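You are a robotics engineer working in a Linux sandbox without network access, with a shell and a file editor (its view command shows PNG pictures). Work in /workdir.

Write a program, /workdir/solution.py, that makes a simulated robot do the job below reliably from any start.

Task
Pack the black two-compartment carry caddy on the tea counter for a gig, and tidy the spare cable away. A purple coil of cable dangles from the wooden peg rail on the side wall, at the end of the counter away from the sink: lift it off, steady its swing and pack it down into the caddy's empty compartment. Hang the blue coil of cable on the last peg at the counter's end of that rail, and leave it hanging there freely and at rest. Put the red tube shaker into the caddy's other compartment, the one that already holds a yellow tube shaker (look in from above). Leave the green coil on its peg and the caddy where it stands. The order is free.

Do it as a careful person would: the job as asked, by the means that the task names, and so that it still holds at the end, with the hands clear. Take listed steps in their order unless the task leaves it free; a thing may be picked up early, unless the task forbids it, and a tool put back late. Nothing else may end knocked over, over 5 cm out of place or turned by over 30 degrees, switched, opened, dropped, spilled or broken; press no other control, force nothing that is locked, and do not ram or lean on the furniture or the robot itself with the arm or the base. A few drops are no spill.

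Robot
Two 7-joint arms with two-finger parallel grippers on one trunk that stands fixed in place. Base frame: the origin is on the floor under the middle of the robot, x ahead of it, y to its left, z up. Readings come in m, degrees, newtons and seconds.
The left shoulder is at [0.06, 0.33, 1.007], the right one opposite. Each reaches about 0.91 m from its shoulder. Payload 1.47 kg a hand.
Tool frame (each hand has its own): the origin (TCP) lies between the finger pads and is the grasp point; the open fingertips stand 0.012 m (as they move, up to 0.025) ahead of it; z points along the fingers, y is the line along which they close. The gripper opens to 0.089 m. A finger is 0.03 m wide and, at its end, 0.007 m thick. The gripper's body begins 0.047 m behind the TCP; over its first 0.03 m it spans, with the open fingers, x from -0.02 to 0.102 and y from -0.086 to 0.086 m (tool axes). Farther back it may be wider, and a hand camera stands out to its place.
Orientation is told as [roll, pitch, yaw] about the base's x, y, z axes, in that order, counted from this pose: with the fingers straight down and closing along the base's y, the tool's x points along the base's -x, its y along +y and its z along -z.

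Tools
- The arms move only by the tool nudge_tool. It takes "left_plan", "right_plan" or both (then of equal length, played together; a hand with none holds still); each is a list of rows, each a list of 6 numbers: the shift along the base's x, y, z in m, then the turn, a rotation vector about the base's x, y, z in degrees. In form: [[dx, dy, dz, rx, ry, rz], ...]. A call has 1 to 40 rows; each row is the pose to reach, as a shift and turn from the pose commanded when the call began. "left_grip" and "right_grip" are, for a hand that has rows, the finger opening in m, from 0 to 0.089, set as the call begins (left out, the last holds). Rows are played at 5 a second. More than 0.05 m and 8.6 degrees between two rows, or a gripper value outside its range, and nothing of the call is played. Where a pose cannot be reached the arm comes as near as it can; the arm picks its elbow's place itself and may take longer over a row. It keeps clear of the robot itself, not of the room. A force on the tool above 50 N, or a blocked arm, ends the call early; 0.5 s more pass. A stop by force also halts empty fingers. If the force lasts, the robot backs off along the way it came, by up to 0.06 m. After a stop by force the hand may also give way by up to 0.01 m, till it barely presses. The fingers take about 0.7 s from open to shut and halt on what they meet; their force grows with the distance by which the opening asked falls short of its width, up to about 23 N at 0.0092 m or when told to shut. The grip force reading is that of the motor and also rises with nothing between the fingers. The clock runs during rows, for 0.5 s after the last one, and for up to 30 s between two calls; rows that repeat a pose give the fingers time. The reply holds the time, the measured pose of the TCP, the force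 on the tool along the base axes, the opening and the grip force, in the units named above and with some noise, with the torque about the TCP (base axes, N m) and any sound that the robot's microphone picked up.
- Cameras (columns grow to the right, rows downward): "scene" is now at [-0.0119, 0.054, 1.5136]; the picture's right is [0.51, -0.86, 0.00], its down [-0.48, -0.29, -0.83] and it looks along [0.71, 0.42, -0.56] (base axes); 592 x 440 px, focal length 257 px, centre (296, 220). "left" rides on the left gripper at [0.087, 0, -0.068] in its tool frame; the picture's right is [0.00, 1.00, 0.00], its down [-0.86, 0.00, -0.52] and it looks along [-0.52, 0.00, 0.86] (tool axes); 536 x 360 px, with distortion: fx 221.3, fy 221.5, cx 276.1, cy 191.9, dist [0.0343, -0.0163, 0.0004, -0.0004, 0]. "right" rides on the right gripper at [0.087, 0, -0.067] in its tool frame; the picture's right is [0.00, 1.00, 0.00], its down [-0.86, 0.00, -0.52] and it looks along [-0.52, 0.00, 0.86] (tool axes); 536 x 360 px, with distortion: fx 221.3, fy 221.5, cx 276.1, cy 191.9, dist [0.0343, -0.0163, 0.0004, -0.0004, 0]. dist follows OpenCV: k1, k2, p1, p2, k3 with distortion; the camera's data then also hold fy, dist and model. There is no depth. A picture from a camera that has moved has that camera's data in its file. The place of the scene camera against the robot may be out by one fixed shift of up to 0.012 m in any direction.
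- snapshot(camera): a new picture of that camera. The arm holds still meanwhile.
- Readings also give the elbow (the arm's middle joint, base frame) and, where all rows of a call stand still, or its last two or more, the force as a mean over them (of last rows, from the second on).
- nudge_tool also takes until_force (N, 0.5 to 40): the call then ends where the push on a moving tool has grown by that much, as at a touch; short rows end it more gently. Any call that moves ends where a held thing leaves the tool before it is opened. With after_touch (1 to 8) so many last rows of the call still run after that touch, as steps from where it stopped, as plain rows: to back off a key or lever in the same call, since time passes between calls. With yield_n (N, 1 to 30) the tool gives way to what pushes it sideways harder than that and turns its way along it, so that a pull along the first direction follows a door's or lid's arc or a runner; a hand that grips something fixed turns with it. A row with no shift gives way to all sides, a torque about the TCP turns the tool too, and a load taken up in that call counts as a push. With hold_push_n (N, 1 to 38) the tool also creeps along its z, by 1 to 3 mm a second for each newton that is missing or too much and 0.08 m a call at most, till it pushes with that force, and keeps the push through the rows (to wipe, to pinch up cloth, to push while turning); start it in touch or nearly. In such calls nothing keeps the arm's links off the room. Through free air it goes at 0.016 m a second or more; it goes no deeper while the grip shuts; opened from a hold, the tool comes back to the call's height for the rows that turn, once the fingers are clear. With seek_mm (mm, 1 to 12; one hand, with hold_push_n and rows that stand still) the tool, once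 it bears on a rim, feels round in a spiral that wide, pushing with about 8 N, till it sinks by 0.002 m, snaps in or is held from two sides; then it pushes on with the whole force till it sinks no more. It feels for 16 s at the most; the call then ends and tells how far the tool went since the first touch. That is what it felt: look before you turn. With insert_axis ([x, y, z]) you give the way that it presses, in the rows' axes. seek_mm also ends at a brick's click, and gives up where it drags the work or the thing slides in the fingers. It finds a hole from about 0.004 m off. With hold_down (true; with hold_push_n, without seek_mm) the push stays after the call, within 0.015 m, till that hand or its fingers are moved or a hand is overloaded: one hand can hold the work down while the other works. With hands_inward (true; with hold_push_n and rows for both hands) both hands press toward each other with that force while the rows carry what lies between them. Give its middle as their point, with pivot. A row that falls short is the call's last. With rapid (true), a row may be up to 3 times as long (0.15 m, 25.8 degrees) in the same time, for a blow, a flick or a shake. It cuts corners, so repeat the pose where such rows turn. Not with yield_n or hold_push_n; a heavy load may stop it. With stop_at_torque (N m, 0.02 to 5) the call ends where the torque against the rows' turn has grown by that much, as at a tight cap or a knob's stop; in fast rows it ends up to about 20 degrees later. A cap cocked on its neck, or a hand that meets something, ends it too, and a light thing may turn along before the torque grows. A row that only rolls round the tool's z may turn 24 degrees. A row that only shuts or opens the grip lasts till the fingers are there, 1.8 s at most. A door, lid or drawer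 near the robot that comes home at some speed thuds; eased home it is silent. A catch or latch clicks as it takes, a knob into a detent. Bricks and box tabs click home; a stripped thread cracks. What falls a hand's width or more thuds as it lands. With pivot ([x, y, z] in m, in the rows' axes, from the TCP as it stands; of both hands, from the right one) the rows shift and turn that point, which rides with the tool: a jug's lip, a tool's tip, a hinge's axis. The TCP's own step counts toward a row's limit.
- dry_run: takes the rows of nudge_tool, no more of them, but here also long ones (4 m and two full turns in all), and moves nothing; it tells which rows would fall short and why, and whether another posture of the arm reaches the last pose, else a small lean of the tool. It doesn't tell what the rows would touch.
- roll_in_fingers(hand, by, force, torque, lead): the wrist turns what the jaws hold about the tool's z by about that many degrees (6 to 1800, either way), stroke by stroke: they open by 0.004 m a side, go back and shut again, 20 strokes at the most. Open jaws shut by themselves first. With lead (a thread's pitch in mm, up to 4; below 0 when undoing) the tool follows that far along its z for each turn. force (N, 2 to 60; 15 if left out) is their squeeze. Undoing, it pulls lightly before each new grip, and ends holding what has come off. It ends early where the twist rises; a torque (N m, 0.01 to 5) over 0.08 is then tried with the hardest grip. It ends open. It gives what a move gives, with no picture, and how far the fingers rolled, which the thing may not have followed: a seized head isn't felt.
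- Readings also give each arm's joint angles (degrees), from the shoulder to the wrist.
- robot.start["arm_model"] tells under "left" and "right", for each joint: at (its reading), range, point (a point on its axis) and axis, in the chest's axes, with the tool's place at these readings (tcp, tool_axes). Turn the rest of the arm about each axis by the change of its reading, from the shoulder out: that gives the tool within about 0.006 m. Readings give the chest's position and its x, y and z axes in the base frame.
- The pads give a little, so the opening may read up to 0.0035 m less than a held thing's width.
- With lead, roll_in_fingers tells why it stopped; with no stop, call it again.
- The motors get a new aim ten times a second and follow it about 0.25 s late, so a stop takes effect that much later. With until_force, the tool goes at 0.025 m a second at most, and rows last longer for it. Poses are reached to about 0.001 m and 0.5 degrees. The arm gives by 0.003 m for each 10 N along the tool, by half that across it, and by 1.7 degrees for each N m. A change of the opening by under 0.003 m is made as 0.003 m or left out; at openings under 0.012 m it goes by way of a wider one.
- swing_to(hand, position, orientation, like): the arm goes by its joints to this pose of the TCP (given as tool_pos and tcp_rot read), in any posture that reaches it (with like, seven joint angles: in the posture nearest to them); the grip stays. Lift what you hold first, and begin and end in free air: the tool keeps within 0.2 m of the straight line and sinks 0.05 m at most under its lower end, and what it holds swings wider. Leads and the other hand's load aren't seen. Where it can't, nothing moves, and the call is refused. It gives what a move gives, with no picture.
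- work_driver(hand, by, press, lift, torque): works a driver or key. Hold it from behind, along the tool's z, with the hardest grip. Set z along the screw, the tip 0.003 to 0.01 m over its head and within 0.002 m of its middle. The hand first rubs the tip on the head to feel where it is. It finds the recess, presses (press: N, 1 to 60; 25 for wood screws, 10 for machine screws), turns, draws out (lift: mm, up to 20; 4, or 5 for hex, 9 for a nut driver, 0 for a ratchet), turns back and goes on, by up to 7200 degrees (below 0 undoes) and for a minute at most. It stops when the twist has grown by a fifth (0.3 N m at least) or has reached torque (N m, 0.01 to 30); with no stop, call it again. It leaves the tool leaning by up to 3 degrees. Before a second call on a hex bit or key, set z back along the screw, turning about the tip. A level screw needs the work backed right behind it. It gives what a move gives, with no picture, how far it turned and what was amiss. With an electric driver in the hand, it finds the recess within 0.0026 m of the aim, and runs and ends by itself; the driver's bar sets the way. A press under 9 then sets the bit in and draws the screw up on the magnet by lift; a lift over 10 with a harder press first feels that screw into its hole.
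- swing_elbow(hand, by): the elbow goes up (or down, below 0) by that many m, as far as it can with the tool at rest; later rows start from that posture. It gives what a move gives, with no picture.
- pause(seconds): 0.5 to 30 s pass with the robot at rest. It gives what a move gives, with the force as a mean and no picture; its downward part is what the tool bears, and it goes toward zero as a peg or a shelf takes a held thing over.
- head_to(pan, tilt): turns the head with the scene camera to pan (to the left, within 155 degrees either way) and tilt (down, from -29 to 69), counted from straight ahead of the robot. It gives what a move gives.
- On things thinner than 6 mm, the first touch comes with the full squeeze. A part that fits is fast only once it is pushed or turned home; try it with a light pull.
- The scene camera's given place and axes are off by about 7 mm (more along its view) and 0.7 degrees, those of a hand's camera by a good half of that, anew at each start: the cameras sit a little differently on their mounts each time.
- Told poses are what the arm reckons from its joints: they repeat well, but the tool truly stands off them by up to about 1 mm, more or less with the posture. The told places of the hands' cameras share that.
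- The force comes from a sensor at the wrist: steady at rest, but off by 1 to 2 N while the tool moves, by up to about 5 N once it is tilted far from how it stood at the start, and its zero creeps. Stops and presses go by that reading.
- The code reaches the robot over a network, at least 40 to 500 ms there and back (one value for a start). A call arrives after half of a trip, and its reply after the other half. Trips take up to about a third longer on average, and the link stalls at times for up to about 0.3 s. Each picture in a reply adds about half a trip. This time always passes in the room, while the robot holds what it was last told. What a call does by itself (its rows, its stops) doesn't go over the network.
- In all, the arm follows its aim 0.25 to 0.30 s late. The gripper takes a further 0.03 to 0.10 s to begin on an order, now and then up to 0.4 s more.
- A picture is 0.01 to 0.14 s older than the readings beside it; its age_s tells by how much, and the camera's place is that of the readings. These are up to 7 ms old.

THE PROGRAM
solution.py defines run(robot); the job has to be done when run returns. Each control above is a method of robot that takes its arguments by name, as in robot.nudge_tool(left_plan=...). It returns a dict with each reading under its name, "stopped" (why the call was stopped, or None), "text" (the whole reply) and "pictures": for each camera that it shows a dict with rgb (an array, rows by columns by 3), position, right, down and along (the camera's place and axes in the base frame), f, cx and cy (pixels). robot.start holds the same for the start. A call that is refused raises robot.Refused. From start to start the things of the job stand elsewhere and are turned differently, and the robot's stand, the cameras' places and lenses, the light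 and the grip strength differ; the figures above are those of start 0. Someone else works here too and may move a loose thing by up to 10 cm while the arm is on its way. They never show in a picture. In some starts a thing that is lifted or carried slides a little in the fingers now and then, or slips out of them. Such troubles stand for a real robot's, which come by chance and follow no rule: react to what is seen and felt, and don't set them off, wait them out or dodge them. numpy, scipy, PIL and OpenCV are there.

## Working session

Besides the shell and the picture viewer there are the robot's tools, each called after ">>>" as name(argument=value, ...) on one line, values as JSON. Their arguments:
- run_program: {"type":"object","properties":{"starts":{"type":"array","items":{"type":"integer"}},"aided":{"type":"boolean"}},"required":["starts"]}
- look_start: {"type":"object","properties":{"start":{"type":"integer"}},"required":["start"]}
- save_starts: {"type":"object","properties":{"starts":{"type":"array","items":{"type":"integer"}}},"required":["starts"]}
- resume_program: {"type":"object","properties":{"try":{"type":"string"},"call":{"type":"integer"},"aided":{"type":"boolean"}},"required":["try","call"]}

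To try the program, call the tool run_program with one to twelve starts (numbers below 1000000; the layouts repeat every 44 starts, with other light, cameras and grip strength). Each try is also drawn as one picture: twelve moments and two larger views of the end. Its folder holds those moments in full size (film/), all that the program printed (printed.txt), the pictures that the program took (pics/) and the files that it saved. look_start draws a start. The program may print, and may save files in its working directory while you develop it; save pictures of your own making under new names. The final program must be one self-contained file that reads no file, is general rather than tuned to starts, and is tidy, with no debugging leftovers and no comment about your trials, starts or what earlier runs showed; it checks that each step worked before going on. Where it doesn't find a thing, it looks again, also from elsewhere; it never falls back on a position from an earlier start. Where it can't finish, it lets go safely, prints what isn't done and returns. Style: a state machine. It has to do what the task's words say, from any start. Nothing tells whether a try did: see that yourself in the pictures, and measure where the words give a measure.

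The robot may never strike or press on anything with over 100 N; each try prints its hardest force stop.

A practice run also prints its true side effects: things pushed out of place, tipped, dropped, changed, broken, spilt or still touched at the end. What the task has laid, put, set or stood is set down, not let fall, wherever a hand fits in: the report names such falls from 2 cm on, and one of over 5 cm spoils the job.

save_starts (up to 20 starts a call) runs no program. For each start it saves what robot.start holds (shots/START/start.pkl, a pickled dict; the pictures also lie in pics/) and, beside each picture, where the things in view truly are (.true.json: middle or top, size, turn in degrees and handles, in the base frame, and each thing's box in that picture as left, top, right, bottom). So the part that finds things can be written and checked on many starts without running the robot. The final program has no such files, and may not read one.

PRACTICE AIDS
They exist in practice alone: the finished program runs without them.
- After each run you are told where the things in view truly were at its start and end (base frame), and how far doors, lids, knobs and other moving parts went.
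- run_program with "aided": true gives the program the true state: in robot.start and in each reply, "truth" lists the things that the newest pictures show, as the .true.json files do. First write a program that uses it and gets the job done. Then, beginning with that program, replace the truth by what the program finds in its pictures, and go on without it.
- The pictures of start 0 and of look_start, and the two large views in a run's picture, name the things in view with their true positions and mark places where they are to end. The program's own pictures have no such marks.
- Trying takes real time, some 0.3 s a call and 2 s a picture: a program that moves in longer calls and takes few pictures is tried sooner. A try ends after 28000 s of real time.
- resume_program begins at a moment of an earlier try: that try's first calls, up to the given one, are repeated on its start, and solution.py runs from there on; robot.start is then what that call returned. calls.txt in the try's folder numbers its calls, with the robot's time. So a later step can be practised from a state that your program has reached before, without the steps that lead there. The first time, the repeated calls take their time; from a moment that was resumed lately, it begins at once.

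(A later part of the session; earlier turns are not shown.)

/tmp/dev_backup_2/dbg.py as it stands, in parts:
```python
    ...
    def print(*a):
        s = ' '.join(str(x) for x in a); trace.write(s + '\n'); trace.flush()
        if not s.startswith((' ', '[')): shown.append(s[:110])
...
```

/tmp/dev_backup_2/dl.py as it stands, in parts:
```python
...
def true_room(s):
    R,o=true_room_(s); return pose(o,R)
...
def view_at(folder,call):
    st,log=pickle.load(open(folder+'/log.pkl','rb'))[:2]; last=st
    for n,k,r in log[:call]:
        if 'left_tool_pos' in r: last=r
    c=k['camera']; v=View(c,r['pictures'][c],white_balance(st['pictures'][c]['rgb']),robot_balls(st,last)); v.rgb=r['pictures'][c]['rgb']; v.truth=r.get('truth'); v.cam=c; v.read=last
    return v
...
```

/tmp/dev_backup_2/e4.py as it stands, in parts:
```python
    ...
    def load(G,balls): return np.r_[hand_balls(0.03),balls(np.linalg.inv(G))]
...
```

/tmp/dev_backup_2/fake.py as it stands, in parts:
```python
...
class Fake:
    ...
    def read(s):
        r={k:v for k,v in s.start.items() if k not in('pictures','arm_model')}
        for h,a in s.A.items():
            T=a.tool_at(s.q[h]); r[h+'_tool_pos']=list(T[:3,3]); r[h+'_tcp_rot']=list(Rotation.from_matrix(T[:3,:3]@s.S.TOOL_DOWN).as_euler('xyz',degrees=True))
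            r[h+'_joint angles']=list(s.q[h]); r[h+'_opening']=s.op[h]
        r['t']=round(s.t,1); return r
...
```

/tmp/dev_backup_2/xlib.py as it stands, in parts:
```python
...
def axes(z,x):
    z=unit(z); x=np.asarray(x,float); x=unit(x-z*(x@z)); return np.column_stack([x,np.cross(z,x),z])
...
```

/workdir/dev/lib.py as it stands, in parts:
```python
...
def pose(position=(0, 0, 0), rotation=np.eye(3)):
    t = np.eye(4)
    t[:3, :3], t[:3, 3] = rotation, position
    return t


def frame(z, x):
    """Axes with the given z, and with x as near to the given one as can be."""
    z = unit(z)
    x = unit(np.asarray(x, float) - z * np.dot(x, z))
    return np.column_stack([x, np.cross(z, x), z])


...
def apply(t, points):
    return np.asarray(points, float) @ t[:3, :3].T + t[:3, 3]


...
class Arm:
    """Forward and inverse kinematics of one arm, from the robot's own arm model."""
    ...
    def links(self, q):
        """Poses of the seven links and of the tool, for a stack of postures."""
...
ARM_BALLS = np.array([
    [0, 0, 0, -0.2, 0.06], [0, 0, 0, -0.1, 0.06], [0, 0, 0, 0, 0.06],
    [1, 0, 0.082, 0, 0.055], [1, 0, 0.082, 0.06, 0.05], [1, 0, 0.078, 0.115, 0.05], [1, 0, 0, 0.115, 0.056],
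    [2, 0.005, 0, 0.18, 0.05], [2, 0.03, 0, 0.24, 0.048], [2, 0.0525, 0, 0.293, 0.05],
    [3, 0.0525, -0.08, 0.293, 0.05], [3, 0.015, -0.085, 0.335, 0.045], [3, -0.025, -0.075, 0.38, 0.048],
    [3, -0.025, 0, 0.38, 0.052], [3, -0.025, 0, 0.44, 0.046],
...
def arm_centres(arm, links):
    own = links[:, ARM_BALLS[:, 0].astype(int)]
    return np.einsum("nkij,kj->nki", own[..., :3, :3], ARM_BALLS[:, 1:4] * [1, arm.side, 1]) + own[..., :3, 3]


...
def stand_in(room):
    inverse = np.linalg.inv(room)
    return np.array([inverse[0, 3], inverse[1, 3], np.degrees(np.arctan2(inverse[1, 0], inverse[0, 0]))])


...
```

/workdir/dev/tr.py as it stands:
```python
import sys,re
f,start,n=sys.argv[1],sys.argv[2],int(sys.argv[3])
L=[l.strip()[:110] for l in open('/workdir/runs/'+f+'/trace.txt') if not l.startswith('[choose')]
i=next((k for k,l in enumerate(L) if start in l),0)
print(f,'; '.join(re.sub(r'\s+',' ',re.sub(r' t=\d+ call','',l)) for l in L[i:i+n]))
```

```bash
cd /workdir && cat dev/p4_see.py
```

```text
# ------------------------------------------------------------------ seeing

GRAZING = 0.2               # a surface seen at a smaller cosine mirrors its surroundings


def within(value, limits):
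    return (value > limits[0]) & (value < limits[1])


def ramp(value, none, full):
    return np.clip((value - none) / (full - none), 0, 1)


def smoothed(rgb):
    return cv2.GaussianBlur(np.asarray(rgb, np.float32), (0, 0), 0.6) + 3


def white_balance(rgb):
    """The gains for red, green and blue that make the greyish parts of a picture grey."""
    sample = smoothed(rgb)[::3, ::3].reshape(-1, 3)
    sample = np.log(sample[(sample.min(axis=1) > 25) & (sample.max(axis=1) < 245)])
    tints, cast = sample - sample.mean(axis=1, keepdims=True), np.zeros(3, np.float32)
    for radius in (0.28, 0.18, 0.12):
        grey = tints[np.linalg.norm(tints - cast, axis=1) < radius]
        if len(grey) > 300:
            cast = np.median(grey, axis=0)
    return np.exp(-cast)


def evidence(rgb, gains):
    """For each surface, how much each pixel speaks for it (up to 1) or against it (down to -1)."""
    hue, saturation, value = cv2.split(cv2.cvtColor(smoothed(rgb) * gains, cv2.COLOR_RGB2HSV))

    def tint(middle, width, least):
        return (ramp(np.abs(wrap(hue - middle)), width + 4, width - 2) * ramp(saturation, least - 0.05, least + 0.05)
                * ramp(saturation * value, 3, 8))

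    def strands(mask):
        return cv2.morphologyEx(mask, cv2.MORPH_CLOSE, cv2.getStructuringElement(cv2.MORPH_ELLIPSE, (5, 5)))

    yellow = tint(47, 7, 0.55)
    wood, teal, red = tint(31, 12, 0.21) * (1 - yellow), tint(187, 15, 0.17), tint(2, 11, 0.48)
    purple, blue = strands(tint(272, 20, 0.22)), strands(tint(223, 17, 0.22))
    plain = np.clip(1 - wood - teal - red - yellow - purple - blue, 0, 1)
    light = value / np.clip(np.percentile(value, 90), 110, 190)
    bright, behind = plain * ramp(light, 0.45, 0.65), wood + teal + red
    maps = {"wood": wood - 0.35 * bright - teal, "teal": teal - 0.35 * bright - wood, "plain": plain - behind,
            "bright": bright - behind, "dark": plain * (2 * ramp(light, 0.42, 0.26) - 1)}
    for name, mask in (("machine", red), ("purple", purple), ("blue", blue)):
        maps[name] = 2 * mask - 1 + 0.75 * (plain - bright)
    maps["held"] = 2 * tint(2, 14, 0.35) - 1
    maps["yellow"] = 1.25 * tint(46, 11, 0.42) - 0.25 - 0.75 * bright
    return maps


class View:
    """One picture: where it was taken from, and what its pixels show where the robot doesn't hide them."""

    def __init__(self, camera, picture, gains, robot_balls):
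        self.camera, self.trust = camera, 0.3 if camera == "scene" else 1.0
        self.position = np.array(picture["position"], float)
        self.axes = np.array([picture["right"], picture["down"], picture["along"]], float)
        self.lens = np.array([[picture["f"], 0, picture["cx"]], [0, picture.get("fy", picture["f"]), picture["cy"]], [0, 0, 1]])
        rgb = np.asarray(picture["rgb"], np.uint8)
        self.size = rgb.shape[1::-1]
        source = cv2.initUndistortRectifyMap(self.lens, np.array(picture.get("dist", [0.0] * 5), float), None,
                                             self.lens, self.size, cv2.CV_32FC1)
        inside = cv2.remap(np.ones(rgb.shape[:2], np.float32), *source, cv2.INTER_LINEAR)
        if camera != "scene":
            inside[-len(inside) // 14:] = 0         # the gripper's own body
        self.free = inside * (1 - self.covered(robot_balls))
        self.maps = evidence(cv2.remap(rgb, *source, cv2.INTER_LINEAR, borderMode=cv2.BORDER_REPLICATE), gains)
        self.sight, self.cache = None, {}

    def rays(self, u, v):
        return unit(np.stack([u, v, np.ones_like(u)], axis=-1) @ np.linalg.inv(self.lens).T @ self.axes)

    def coarse_rays(self, every):
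        return self.rays(*np.meshgrid(*[(np.arange(n // every) + 0.5) * n / (n // every) - 0.5 for n in self.size]))

    def distances(self, rays, boxes):
        """How far each ray goes before it meets one of the boxes."""
        nearest = np.full(rays.shape[:2], 9, np.float32)
        for place, half, _ in boxes:
            eye, enter, leave = apply(np.linalg.inv(place), self.position), 0, 9
            for k in range(3):
                along = np.float32(rays @ place[:3, k]) + np.float32(1e-7)
                a, b = np.float32(-half[k] - eye[k]) / along, np.float32(half[k] - eye[k]) / along
                enter, leave = np.maximum(enter, np.minimum(a, b)), np.minimum(leave, np.maximum(a, b))
            nearest = np.where(enter < leave, np.minimum(nearest, enter), nearest)
        return cv2.resize(nearest, self.size, interpolation=cv2.INTER_NEAREST)

    def set_scene(self, room, machine, caddy):
        """Works out what the room, the coffee machine and the caddy (boxes) put behind things and in front of them.

        The caddy, the kettle and a shaker's cap show by what they hide; red before the coffee machine tells nothing.
        """
        rays, maps = self.coarse_rays(2), self.maps
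        on_wood, on_tiles = room_surfaces(self.position, rays.reshape(-1, 3).T, stand_in(room)[None])
        known = cv2.resize(cv2.erode(np.float32(on_wood | on_tiles).reshape(rays.shape[:2]), np.ones((3, 3))), self.size)
        maps["caddy"] = known * maps["plain"] + (1 - known) * np.minimum(maps["plain"], 0.4 * maps["dark"])
        maps["kettle"] = known * maps["bright"]
        to_caddy, to_machine = self.distances(rays, caddy), self.distances(rays, machine)
        maps["cap"] = np.minimum(np.minimum(maps["plain"], maps["dark"] + 0.5), 0.5 * known * cv2.erode(np.float32(to_caddy > 5), np.ones((9, 9))))
        swollen = [(place, half + 0.012, rounding) for place, half, rounding in machine]
        telling = np.float32(self.distances(rays, swollen) >= to_caddy)
        maps["red"], maps["held"] = np.minimum(maps["machine"], telling), np.minimum(maps["held"], telling)
        self.sight, self.cache = np.minimum(to_caddy, to_machine), {}

    def covered(self, balls):
        """The pixels that lie on some of the balls."""
        rays = self.coarse_rays(4)
        towards = balls[:, :3] - self.position
        distance = np.linalg.norm(towards, axis=1)
        apart = distance > balls[:, 3] + 0.015
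        cosines = np.sqrt(1 - (balls[apart, 3] / distance[apart]) ** 2)
        hit = (rays.astype(np.float32) @ unit(towards[apart]).T.astype(np.float32) > cosines).any(axis=2)
        return cv2.resize(hit.astype(np.float32), self.size)

    def blurred(self, surface, pixels):
        """The evidence for a surface (None: whether anything can be seen), blurred by about so many pixels."""
        level = int(np.clip(np.round(2 * np.log2(max(pixels, 0.5))), -1, 9))
        if (surface, level) not in self.cache:
            image = self.free * (1 if surface is None else self.maps[surface])
            self.cache[surface, level] = cv2.GaussianBlur(image.astype(np.float32), (0, 0), 2 ** (level / 2),
                                                          borderType=cv2.BORDER_CONSTANT)
        return self.cache[surface, level]

    def weigh(self, shape, poses, blur=0.0, seen=False):
        """For each pose, the evidence summed over the solid angle of the shape; or the solid angle that is in sight."""
        relative = poses[:, :3, 3] - self.position
        matrix = (self.axes @ poses[:, :3, :3]).astype(np.float32)
        offset = (relative @ self.axes.T).astype(np.float32)[:, :, None]
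        eye = -np.einsum("ni,nij->nj", relative, poses[:, :3, :3]).astype(np.float32)
        distance = max(np.median(np.linalg.norm(relative, axis=1)), 0.1)
        pixels = self.lens[0, 0] * max(blur, 0.45 * shape.spacing) / distance
        total = np.zeros(len(poses))
        for surface, points, areas in shape.parts:
            u, v, far = self.project(matrix @ points + offset)
            facing = (eye @ areas - np.sum(points * areas, axis=0)) / far
            counts = facing > GRAZING * np.linalg.norm(areas, axis=0)
            if shape.loose:
                counts &= far < cv2.remap(self.sight, u, v, cv2.INTER_NEAREST) + 0.015
            image = self.blurred(None if seen else surface, pixels)
            total += np.sum(counts * facing / (far * far) * cv2.remap(image, u, v, cv2.INTER_LINEAR), axis=1)
        return total

    def project(self, points):
        """Columns, rows and distances of sets of points in the camera's axes; what is behind it falls outside."""
        (fx, _, cx), (_, fy, cy), _ = self.lens.astype(np.float32)
        x, y, z = points.transpose(1, 0, 2)
        depth = np.maximum(z, 0.02)
        return np.where(z > 0.02, fx * x / depth + cx, np.float32(-9)), fy * y / depth + cy, np.sqrt(x * x + y * y + depth * depth)

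    def whole(self, shape, place):
        """What weigh would give for the shape's solid angle if nothing of it were hidden."""
        eye, angle = apply(np.linalg.inv(place), self.position)[:, None], 1e-9
        for _, points, areas in shape.parts:
            angle += np.sum(np.maximum(np.sum((eye - points) * areas, axis=0), 0) / np.linalg.norm(eye - points, axis=0) ** 3)
        return angle


def climb(score, start, spread, rounds=14, width=48):
    """The parameters near start that score best, by an evolution strategy; and their score."""
    random = np.random.default_rng(1)
    mean, scatter = np.array(start, float), np.diag(np.square(spread))
    weights = np.log(width / 4 + 0.5) - np.log(np.arange(1, width // 4 + 1))
    weights /= weights.sum()
    for _ in range(rounds):
        steps = random.multivariate_normal(np.zeros(len(mean)), scatter, width, method="eigh") * (np.array(spread) > 0)
        best = steps[np.argsort(-score(mean + steps))[:len(weights)]]
        mean, scatter = mean + weights @ best, 0.35 * scatter + 0.65 * best.T @ (weights[:, None] * best)
    return mean, score(mean[None])[0]


def peaks(trials, values, count, apart):
    """Which are the best trials that differ from each other by more than apart in some parameter."""
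    chosen = []
    for i in np.argsort(-values)[:400]:
        if len(chosen) < count and all((np.abs(trials[i] - trials[k]) > apart).any() for k in chosen):
            chosen.append(i)
    return chosen


def grid(*ranges):
    return np.stack(np.meshgrid(*[np.arange(*r) for r in ranges], indexing="ij"), axis=-1).reshape(-1, len(ranges))


def room_surfaces(origin, rays, stands):
    """Which rays end on wood and which on tiles if the robot stands in the room at x, y, turned by some degrees."""
    (px, py, oz), (rx, ry, dz), stands = (np.asarray(a, np.float32) for a in (origin, rays, stands))
    c, s = np.cos(np.radians(stands[:, 2:])), np.sin(np.radians(stands[:, 2:]))
    ox, oy = stands[:, :1] + c * px - s * py, stands[:, 1:2] + s * px + c * py
    dx, dy = c * rx - s * ry, s * rx + c * ry
    t = (RAIL_FACE - oy) / np.maximum(dy, 1e-4)
    rail = within(ox + t * dx, RAIL_X) & within(oz + t * dz, RAIL_Z)
    top, under = ((level - oz) / np.minimum(dz, -1e-4) for level in (COUNTER_TOP, COUNTER_TOP - COUNTER_THICK))
    t = np.maximum(top, (COUNTER_FRONT - ox) / np.maximum(dx, 1e-4) * (ox + top * dx < COUNTER_FRONT))
    x, y = ox + t * dx, oy + t * dy
    counter = (t < under) & within(x, (COUNTER_FRONT - 0.001, BACK_WALL)) & within(y, COUNTER_Y)
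    sink = within(x, SINK_X) & within(y, SINK_Y)
    t = (BACK_WALL - ox) / np.maximum(dx, 1e-4)
    return rail | (counter & ~sink), within(oy + t * dy, COUNTER_Y) & within(oz + t * dz, (COUNTER_TOP, TILES_TOP))


def room_agreement(samples, stands):
    total = 0
    for origin, rays, wood, teal in samples:
        on_wood, on_tiles = room_surfaces(origin, rays, stands)
        total = total + on_wood @ wood + on_tiles @ teal
    return total


def stand_in(room):
    inverse = np.linalg.inv(room)
    return np.array([inverse[0, 3], inverse[1, 3], np.degrees(np.arctan2(inverse[1, 0], inverse[0, 0]))])


def room_samples(views, count, borders):
    """Rays of pixels with their evidence for wood and tiles: from all over the pictures, or from near colour borders."""
    random, samples = np.random.default_rng(2), []
    for view in views:
        wood, teal = view.blurred("wood", 0.7), view.blurred("teal", 0.7)
        chance = view.free.astype(float) + 1e-9
        if borders:
            edges = np.abs(wood - view.blurred("wood", 8)) + np.abs(teal - view.blurred("teal", 8))
            chance *= 0.03 + (cv2.GaussianBlur(edges, (0, 0), 3) > 0.15)
        v, u = np.unravel_index(random.choice(chance.size, count, p=chance.ravel() / chance.sum()), chance.shape)
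        weight = (view.trust if borders else 1) * chance.mean() / np.maximum(chance[v, u], 0.03) / count
        samples.append((view.position, view.rays(u, v).T, np.float32(weight * wood[v, u]), np.float32(weight * teal[v, u])))
    return samples


def find_room(views, near=None):
    """The room's pose, and which share of the wood and tiles in the pictures it accounts for."""
    samples = room_samples(views, 900, False)
    if near is None:
        stands = grid((-1.0, 0.01, 0.125), (-1.45, -0.19, 0.125), (-180, 180, 15))
        values = np.concatenate([room_agreement(samples, part) for part in np.array_split(stands, 8)])
        stand = max((climb(lambda p: room_agreement(samples, p), start, [0.06, 0.06, 6], 10)
                     for start in stands[peaks(stands, values, 5, [0.2, 0.2, 20])]), key=lambda found: found[1])[0]
    else:
        stand = stand_in(near)
    fine = room_samples(views, 5000, True)
    stand = climb(lambda p: room_agreement(fine, p), stand, [0.015, 0.015, 1.2])[0]
    coloured = sum(np.maximum(wood, 0).sum() + np.maximum(teal, 0).sum() for _, _, wood, teal in samples)
    share = room_agreement(samples, stand[None])[0] / max(coloured, 0.05)
    return np.linalg.inv(pose([stand[0], stand[1], 0], turn(Z, stand[2]))), share


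def outline(half_x, half_y, corner, height, count, shift=0.0):
    """Evenly spaced points round a level rectangle with rounded corners, the first one repeated at the end."""
    angles = np.radians(np.concatenate([np.linspace(k, k + 90, 9) for k in (0, 90, 180, 270)] + [[360]]))
    signs = np.repeat([[1, 1], [-1, 1], [-1, -1], [1, -1], [1, 1]], [9, 9, 9, 9, 1], axis=0)
    dense = signs * [half_x - corner, half_y - corner] + corner * np.column_stack([np.cos(angles), np.sin(angles)])
    run = np.concatenate([[0], np.cumsum(np.linalg.norm(np.diff(dense, axis=0), axis=1) + 1e-9)])
    x, y = (np.interp(np.linspace(0, run[-1], count + 1), run, dense[:, k]) for k in (0, 1))
    return np.column_stack([x + shift, y, np.full(count + 1, height)])


class Shape:
    """The surface of a thing as small patches. Each part is a surface's name and its outlines from the bottom up."""

    def __init__(self, spacing, *parts, loose=False):
        self.spacing, self.loose, self.parts = spacing, loose, []
        for surface, levels in parts:
            count = max(12, int(max(4 * (level[0] + level[1]) - 1.7 * level[2] for level in levels) / spacing))
            lines = [outline(*level[:4], count, *level[4:]) for level in levels]
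            mesh = np.concatenate([np.linspace(a, b, int(np.ceil(np.linalg.norm(b - a, axis=1).mean() / spacing)), False)
                                   for a, b in zip(lines, lines[1:])] + [lines[-1][None]])
            points = (mesh[1:, 1:] + mesh[1:, :-1] + mesh[:-1, 1:] + mesh[:-1, :-1]) / 4
            areas = np.cross(mesh[1:, 1:] - mesh[:-1, :-1], mesh[1:, :-1] - mesh[:-1, 1:]) / 2
            self.parts.append((surface, np.float32(points.reshape(-1, 3).T), np.float32(areas.reshape(-1, 3).T)))


def round_levels(*profile):
    return [(radius, radius, radius, height) for radius, height in profile]


def coil_shape(colour):
    angles = np.radians(np.arange(0, 361, 45))
    profile = zip(COIL_RADIUS + COIL_HALF_WIDTH * np.cos(angles), COIL_HALF_THICK * np.sin(angles))
    return Shape(0.012, (colour, round_levels(*profile)), loose=True)


def shaker_shape(colour, caps):
    r, neck = SHAKER_RADIUS, SHAKER_HALF - SHAKER_CAP
    ends = [("cap", round_levels((0, -SHAKER_HALF), (r, -SHAKER_HALF), (r, -neck))),
            ("cap", round_levels((r, neck), (r, SHAKER_HALF), (0, SHAKER_HALF)))]
    return Shape(0.008, (colour, round_levels((r, -neck), (r, neck))), *ends * caps, loose=True)


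def caddy_shape(spacing):
    tub = [(*CADDY_FOOT, 0.02, 0), (*CADDY_RIM, CADDY_CORNER, CADDY_HEIGHT), (0, CADDY_RIM[1] - CADDY_RIM[0], 0, CADDY_HEIGHT)]
    return Shape(spacing, ("caddy", tub))


def machine_shape():
    body, head = MACHINE_BLOCKS
    return Shape(0.02, ("machine", [(*(high - low)[:2] / 2, 0.015, height, (low + high)[0] / 2)
                                    for low, high in (body, head) for height in (low[2], high[2])]
                        + [(0.1, 0, 0, head[1][2])]))


def kettle_shape():
    return Shape(0.015, ("kettle", round_levels(*KETTLE_PROFILE)))


def support(views, shape, poses, blur=0.0):
    return sum(view.trust * view.weigh(shape, poses, blur) for view in views)


class Sighting:
    """A shape at a pose: its score in some views, how well it fits them (-1 to 1), and which share of it shows."""

    def __init__(self, views, shape, place):
        self.pose, self.score = place, support(views, shape, place[None])[0]
        seen = [view.weigh(shape, place[None], seen=True)[0] for view in views]
        self.fit = self.score / max(sum(view.trust * part for view, part in zip(views, seen)), 1e-6)
        self.shown = max(part / view.whole(shape, place) for part, view in zip(seen, views))


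def refine(views, shape, guess, spread, about=None):
    """The best sighting near a guess; spread tells how far it may be off along and about its own axes, or those given."""
    spread, about = np.array(spread, float), guess if about is None else about
    rest = np.linalg.inv(about) @ guess
    reach = spread[:3].max()
    tether = 0.002 * max(view.trust * view.weigh(shape, guess[None], seen=True)[0] for view in views) + 1e-6
    change = np.zeros(6)
    for blur, scale in ((0.6 * reach, 1), (0, 0.3)) if reach > 0.008 else ((0, 1),):
        change = climb(lambda p: support(views, shape, varied(about, p) @ rest, blur) - tether * np.sum((p / (spread + 1e-6)) ** 4, axis=1),
                       change, scale * spread, 4 + 2 * np.count_nonzero(spread))[0]
    return Sighting(views, shape, varied(about, change[None])[0] @ rest)


def search(views, shape, guesses, spread, count=2):
    """The best sighting of a shape near any of many guesses."""
    reach = max(spread[:3])
    values = np.concatenate([support(views, shape, part, 0.6 * reach) for part in np.array_split(guesses, len(guesses) // 400 + 1)])
    marks = np.column_stack([guesses[:, :3, 3], 0.1 * np.abs(guesses[:, :3, 0]), 0.1 * np.abs(guesses[:, :3, 2])])
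    return max((refine(views, shape, guesses[i], spread) for i in peaks(marks, values, count, 3 * reach)),
               key=lambda sighting: sighting.score)


def trace_coil(view, colour, guess):
    """The pose of a held coil whose middle line runs best along its strands; None if it doesn't run along them."""
    strands = cv2.morphologyEx(np.uint8(view.maps[colour] > 0.2), cv2.MORPH_CLOSE, np.ones((7, 7))) | (view.free < 0.5)
    inside = np.minimum(cv2.distanceTransform(strands, cv2.DIST_L2, 5), 400)
    outside = np.minimum(cv2.distanceTransform(1 - strands, cv2.DIST_L2, 5), 400)
    depth = np.float32(inside - outside) / view.lens[0, 0]
    ring = (turn(Z, np.arange(0, 360, 4)) @ (COIL_MIDDLE * X) - COIL_MIDDLE * X).T
    pinch, spread = guess @ pose(COIL_MIDDLE * X), np.array([0.002, 0.002, 0.006, 8, 6, 0])

    def score(changes):
        poses = varied(pinch, changes)
        u, v, far = view.project(np.float32(view.axes @ (poses[:, :3, :3] @ ring + poses[:, :3, 3:] - view.position[:, None])))
        seen = cv2.remap(view.free, u, v, cv2.INTER_LINEAR)
        deep = np.clip(far * cv2.remap(np.float32(depth), u, v, cv2.INTER_LINEAR), -0.03, 0.006)
        return np.sum(deep * seen, axis=1) / (seen.sum(axis=1) + 3) - 5e-5 * np.sum((changes / (spread + 1e-9)) ** 2, axis=1)

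    change, value = climb(score, np.zeros(6), spread, 20)
    return varied(pinch, change[None])[0] @ pose(-COIL_MIDDLE * X) if value > 0.001 else None


def trace_shaker(view, guess, tool):
    """The pose of a held shaker whose red mantle covers the red in the picture best; None if it covers little.

    Between the pads it can only slide along them and turn about the line on which they close.
    """
    rim = turn(Z, np.arange(0, 360, 15)) @ (SHAKER_RADIUS * X)
    rims = np.concatenate([rim + (SHAKER_HALF - SHAKER_CAP) * Z, rim - (SHAKER_HALF - SHAKER_CAP) * Z]).T
    held, spread = np.linalg.inv(tool) @ guess, np.array([0.008, 0, 0.008, 0, 5, 0])
    red = cv2.resize(np.float32(view.free * view.maps["held"]), None, fx=0.5, fy=0.5, interpolation=cv2.INTER_AREA)

    def mantles(changes):
        poses = varied(tool, changes) @ held
        u, v, _ = view.project(np.float32(view.axes @ (poses[:, :3, :3] @ rims + poses[:, :3, 3:] - view.position[:, None])))
        for place, points in zip(poses, np.int32(8 * np.stack([u, v], axis=2) - 4)):
            mask, height = np.zeros(red.shape, np.uint8), (view.position - place[:3, 3]) @ place[:3, 2]
            cv2.fillConvexPoly(mask, cv2.convexHull(points), 1, shift=4)
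            if abs(height) > SHAKER_HALF - SHAKER_CAP:
                cv2.fillConvexPoly(mask, points[:len(rim)] if height > 0 else points[len(rim):], 0, shift=4)
            yield mask

    area = next(mantles(np.zeros((1, 6)))).sum() + 1.0

    def score(changes):
        covered = np.array([np.vdot(mask, red) for mask in mantles(changes)])
        return covered / area - 0.004 * np.sum((changes / (spread + 1e-9)) ** 2, axis=1)

    change, value = climb(score, np.zeros(6), spread, 12)
    return varied(tool, change[None])[0] @ held if value > 0.1 else None
```

```bash
cd /workdir && python dev/tr.py 017_start25 'plan blue' 50; cat runs/017_start25/calls.txt | sed -n 45,85p | tr '\n' ';'; cat > /tmp/a.py <<'E'
import sys; sys.path.insert(0,'/workdir/dev')
from dl import *
st,log,states=pickle.load(open('/workdir/runs/017_start25/log.pkl','rb'))
R=true_room(25); Ri=np.linalg.inv(R)
print('stand',stand_in(R))
for i,(n,k,r) in enumerate(log):
    if r.get('stopped') and 'block' in r['stopped']:
        print(i+1,n,r['stopped'],r['left_joint angles'],r['left_ft_force'])
        print(r['text'][:700])
        chest=pose(st['chest position'],np.array(st['chest axes']).T); a=Arm('left',st['arm_model']['left'],chest)
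        C=apply(Ri,arm_centres(a,a.links(r['left_joint angles']))[0]); print(np.c_[ARM_BALLS[:,0],C,ARM_BALLS[:,4]][7:])
        print('tool',apply(Ri,r['left_tool_pos']))
E
cd dev && python /tmp/a.py
```

```text
017_start25 plan blue left 0.0 0; [approach 37]; approach (blue): stopped in row 11 (left hand): the arm was blocked (forearm on something outside); the comman; [recover 40]; [plan 43]; plan blue left 0.0 0; [approach 43]; approach [-1. -0. 0.]; [take 46]; there 0.52 0.67; width 0.0279; [approach 53]; approach (blue): stopped in row 14 (left hand): the arm was blocked (forearm on something outside); the comman; [recover 57]; [plan 60]; plan blue left 0.0 0; [approach 60]; approach (blue): stopped in row 4 (left hand): the arm was blocked (forearm on something outside); the command; [recover 62]; [plan 65]; plan blue left 0.0 0; [approach 65]; approach [-0. -0. 0.]; [take 68]; there 0.55 0.67; width 0.0227; [steady 75]; in hand [-0. -0. 0.] [-1. -0. 0.]; [carry 77]; in hand [ 0. -1. -0.] [-1. 0. 0.]; [lower 81]; lower True 0.0007 0 [-1.6 0. -1.6]; [release 83]; rest [ 9. -3. 0.] True; rest [-0. -0. -0.] True; [plan 89]; plan red left 4.94 0; detour 2.29 0.16 left left; [approach 89]; approach [-1. -4. 0.]; approach [0. 0. 0.]; [take 97]; there 0.48 0.77; width 0.048; [steady 104]; in hand: not seen; caddy [ 1. -1. 0.] 0.0 0.79 1.0; [carry 107]; in hand [-5. -0. 6.] [0. 0. 0.]; [lower 110]
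45 157.1 s nudge_tool;46 157.3 s snapshot;47 163.2 s nudge_tool;48 165.4 s nudge_tool;49 165.6 s snapshot;50 167.7 s nudge_tool;51 169.5 s nudge_tool;52 171.1 s nudge_tool;53 173.0 s nudge_tool;54 174.4 s nudge_tool;55 183.6 s nudge_tool;56 187.7 s nudge_tool;57 191.2 s nudge_tool;58 193.8 s pause;59 193.8 s snapshot;60 194.1 s snapshot;61 201.6 s nudge_tool;62 206.0 s nudge_tool;63 208.6 s pause;64 208.7 s snapshot;65 209.0 s snapshot;66 216.1 s nudge_tool;67 219.5 s nudge_tool;68 219.7 s snapshot;69 225.5 s nudge_tool;70 227.9 s nudge_tool;71 228.0 s snapshot;72 230.1 s nudge_tool;73 230.2 s snapshot;74 232.0 s nudge_tool;75 235.0 s nudge_tool;76 236.6 s pause;77 236.7 s snapshot;78 246.9 s nudge_tool;79 249.9 s nudge_tool;80 252.2 s nudge_tool;81 252.4 s snapshot;82 258.3 s nudge_tool;83 260.7 s nudge_tool;84 262.4 s nudge_tool;85 266.7 s nudge_tool;stand [-0.47  -0.455  0.   ]
40 nudge_tool stopped in row 11 (left hand): the arm was blocked (forearm on something outside); the commanded pose is now the measured one [-36.9, 19.1, 52.5, 90.2, -17.3, 80.3, -76.2] [-0.1, 0.5, -0.3]
t: 144.1
left_tool_pos: [0.5934, 0.2766, 1.0273]
left_tcp_rot: [1.6, -2.3, 86.3]
left_ft_force: [-0.1, 0.5, -0.3]
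left_torque: [-0.06, -0.02, 0.0]
left_opening: 0.052
left_grasp_force: 0.0
left_joint angles: [-36.9, 19.1, 52.5, 90.2, -17.3, 80.3, -76.2]
left_elbow: [0.1859, 0.373, 1.2731]
right_tool_pos: [0.3271, -0.3299, 1.2303]
right_tcp_rot: [0.1, -0.2, 0.0]
right_ft_force: [0.1, -0.2, -0.1]
right_torque: [0.04, 0.04, -0.01]
right_opening: 0.0888
right_grasp_force: 0.1
right_joint angles: [63.3, -41.2, -29.3, 98.9, -21.2, 116.7, -149.5]
right_elbow: [0.0121, -0.4829, 1.2579]
left joints allow a turn about the tool's z of: [120.0, -260.0]
the left forearm leant on something, up to 59 N
che
[[ 2.    -0.358 -0.091  1.176  0.05 ]
 [ 2.    -0.319 -0.086  1.228  0.048]
 [ 2.    -0.284 -0.083  1.273  0.05 ]
 [ 3.    -0.266 -0.008  1.253  0.05 ]
 [ 3.    -0.215 -0.008  1.278  0.045]
 [ 3.    -0.165 -0.022  1.31   0.048]
 [ 3.    -0.182 -0.093  1.329  0.052]
 [ 3.    -0.126 -0.11   1.317  0.046]
 [ 4.    -0.079 -0.124  1.307  0.044]
 [ 4.    -0.028 -0.093  1.3    0.04 ]
 [ 4.     0.026 -0.084  1.291  0.036]
 [ 4.     0.076 -0.105  1.279  0.042]
 [ 5.     0.057 -0.167  1.277  0.043]
 [ 5.     0.123 -0.188  1.275  0.048]
 [ 5.     0.127 -0.187  1.22   0.044]]
tool [ 0.123 -0.178  1.027]
57 nudge_tool stopped in row 14 (left hand): the arm was blocked (forearm on something outside); the commanded pose is now the measured one [-35.2, 16.9, 47.5, 88.8, -19.1, 81.4, -98.0] [-0.4, 0.1, -0.2]
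t: 191.2
left_tool_pos: [0.5985, 0.3125, 1.0434]
left_tcp_rot: [2.5, -6.1, 67.6]
left_ft_force: [-0.4, 0.1, -0.2]
left_torque: [-0.01, -0.07, -0.02]
left_opening: 0.0524
left_grasp_force: 0.1
left_joint angles: [-35.2, 16.9, 47.5, 88.8, -19.1, 81.4, -98.0]
left_elbow: [0.18, 0.3671, 1.277]
right_tool_pos: [0.3274, -0.33, 1.2303]
right_tcp_rot: [0.1, -0.2, 0.0]
right_ft_force: [-0.1, -0.2, -0.5]
right_torque: [0.04, 0.0, -0.01]
right_opening: 0.0888
right_grasp_force: 0.0
right_joint angles: [63.3, -41.2, -29.3, 98.8, -21.2, 116.7, -149.5]
right_elbow: [0.0121, -0.4829, 1.2579]
left joints allow a turn about the tool's z of: [100.0, -280.0]
the left forearm leant on something, up to 15 N
ches
[[ 2.    -0.363 -0.096  1.178  0.05 ]
 [ 2.    -0.324 -0.092  1.231  0.048]
 [ 2.    -0.29  -0.088  1.277  0.05 ]
 [ 3.    -0.276 -0.011  1.26   0.05 ]
 [ 3.    -0.226 -0.009  1.287  0.045]
 [ 3.    -0.176 -0.022  1.32   0.048]
 [ 3.    -0.19  -0.094  1.336  0.052]
 [ 3.    -0.133 -0.108  1.326  0.046]
 [ 4.    -0.085 -0.119  1.317  0.044]
 [ 4.    -0.035 -0.085  1.315  0.04 ]
 [ 4.     0.019 -0.072  1.309  0.036]
 [ 4.     0.071 -0.09   1.298  0.042]
 [ 5.     0.055 -0.152  1.291  0.043]
 [ 5.     0.122 -0.169  1.29   0.048]
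 [ 5.     0.127 -0.164  1.235  0.044]]
tool [ 0.129 -0.143  1.043]
62 nudge_tool stopped in row 4 (left hand): the arm was blocked (forearm on something outside); the commanded pose is now the measured one [-34.1, 19.8, 46.8, 87.8, -17.7, 80.0, -94.4] [-0.3, 0.3, -0.1]
t: 206.0
left_tool_pos: [0.6085, 0.3034, 1.0291]
left_tcp_rot: [1.5, -3.0, 71.1]
left_ft_force: [-0.3, 0.3, -0.1]
left_torque: [-0.03, -0.05, -0.01]
left_opening: 0.0524
left_grasp_force: 0.1
left_joint angles: [-34.1, 19.8, 46.8, 87.8, -17.7, 80.0, -94.4]
left_elbow: [0.1919, 0.3728, 1.27]
right_tool_pos: [0.3272, -0.3298, 1.2303]
right_tcp_rot: [0.1, -0.2, 0.0]
right_ft_force: [-0.1, 0.3, 0.0]
right_torque: [-0.03, 0.0, 0.0]
right_opening: 0.0888
right_grasp_force: 0.0
right_joint angles: [63.3, -41.2, -29.3, 98.8, -21.2, 116.7, -149.5]
right_elbow: [0.0121, -0.4829, 1.2579]
left joints allow a turn about the tool's z of: [100.0, -280.0]
the left forearm leant on something, up to 47 N
ches
[[ 2.    -0.355 -0.092  1.175  0.05 ]
 [ 2.    -0.315 -0.087  1.226  0.048]
 [ 2.    -0.278 -0.082  1.271  0.05 ]
 [ 3.    -0.264 -0.006  1.251  0.05 ]
 [ 3.    -0.214 -0.004  1.277  0.045]
 [ 3.    -0.163 -0.016  1.309  0.048]
 [ 3.    -0.177 -0.087  1.327  0.052]
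 [ 3.    -0.12  -0.101  1.315  0.046]
 [ 4.    -0.072 -0.113  1.306  0.044]
 [ 4.    -0.023 -0.079  1.3    0.04 ]
 [ 4.     0.031 -0.066  1.292  0.036]
 [ 4.     0.083 -0.084  1.281  0.042]
 [ 5.     0.067 -0.147  1.277  0.043]
 [ 5.     0.134 -0.165  1.276  0.048]
 [ 5.     0.139 -0.163  1.221  0.044]]
tool [ 0.139 -0.152  1.029]
```

View /workdir/runs/017_start25/film.png

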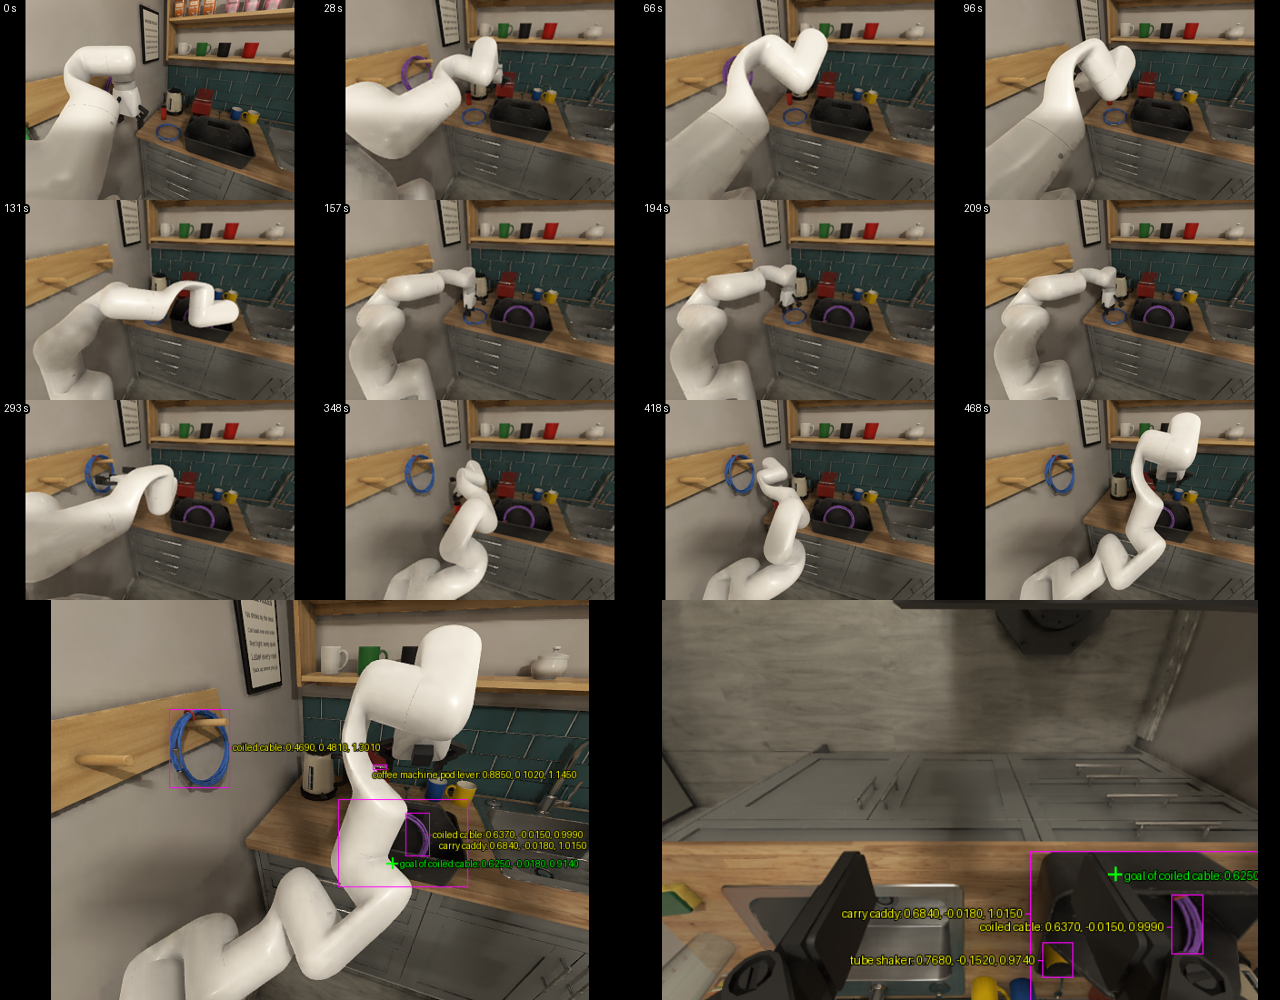

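```bash
cd /workdir/dev && cat > ov.py <<'E'
import sys
from dl import *
def overlay(folder,call,hand='left',links=(1,2,3,4,5),scale=2,true=None):
    st,log=pickle.load(open(folder+'/log.pkl','rb'))[:2]; v=view_at(folder,call) 
    chest=pose(st['chest position'],np.array(st['chest axes']).T); a=Arm(hand,st['arm_model'][hand],chest)
    C=arm_centres(a,a.links(v.read[hand+'_joint angles']))[0]
    im=cv2.resize(np.ascontiguousarray(v.rgb[...,::-1]),None,fx=scale,fy=scale,interpolation=cv2.INTER_CUBIC)
    for b,c in zip(lib.ARM_BALLS,C):
        if b[0] not in links: continue
        d=c-v.position; D=np.linalg.norm(d)
        if D<b[4]*1.2: continue
        F=frame(d,[0.3,0.2,1]); s=b[4]/D; ang=np.linspace(0,2*np.pi,40)
        rays=(np.c_[s*np.cos(ang),s*np.sin(ang),np.full(40,np.sqrt(1-s*s))]@F.T)@v.axes.T
        if (rays[:,2]<0.05).any(): continue
        p=(rays/rays[:,2:])@v.lens.T
        cv2.polylines(im,[np.int32((p[:,:2]+0.5)*scale)],True,[(255,0,0),(0,160,0),(0,0,255),(255,0,255),(0,200,200),(255,128,0)][int(b[0])],1,cv2.LINE_AA)
    return im
if __name__=='__main__':
    ims=[overlay('../runs/'+a.split(':')[0],int(a.split(':')[1]),*a.split(':')[2:]) for a in sys.argv[1:]]
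    ims=[cv2.resize(i,(888,660)) for i in ims]
    ims+=[0*ims[0]]*(len(ims)%2); cv2.imwrite('/tmp/m.png',np.vstack([np.hstack(ims[i:i+2]) for i in range(0,len(ims),2)]))
E
python - <<'E'
import pickle
st,log,states=pickle.load(open('/workdir/runs/017_start25/log.pkl','rb'))
print([(i+1) for i,(n,k,r) in enumerate(log) if n=='snapshot' and k['camera']=='scene'])
E
python ov.py 017_start25:43 017_start25:65
```

```text
[6, 11, 26, 43, 60, 65, 107, 134, 155]
```

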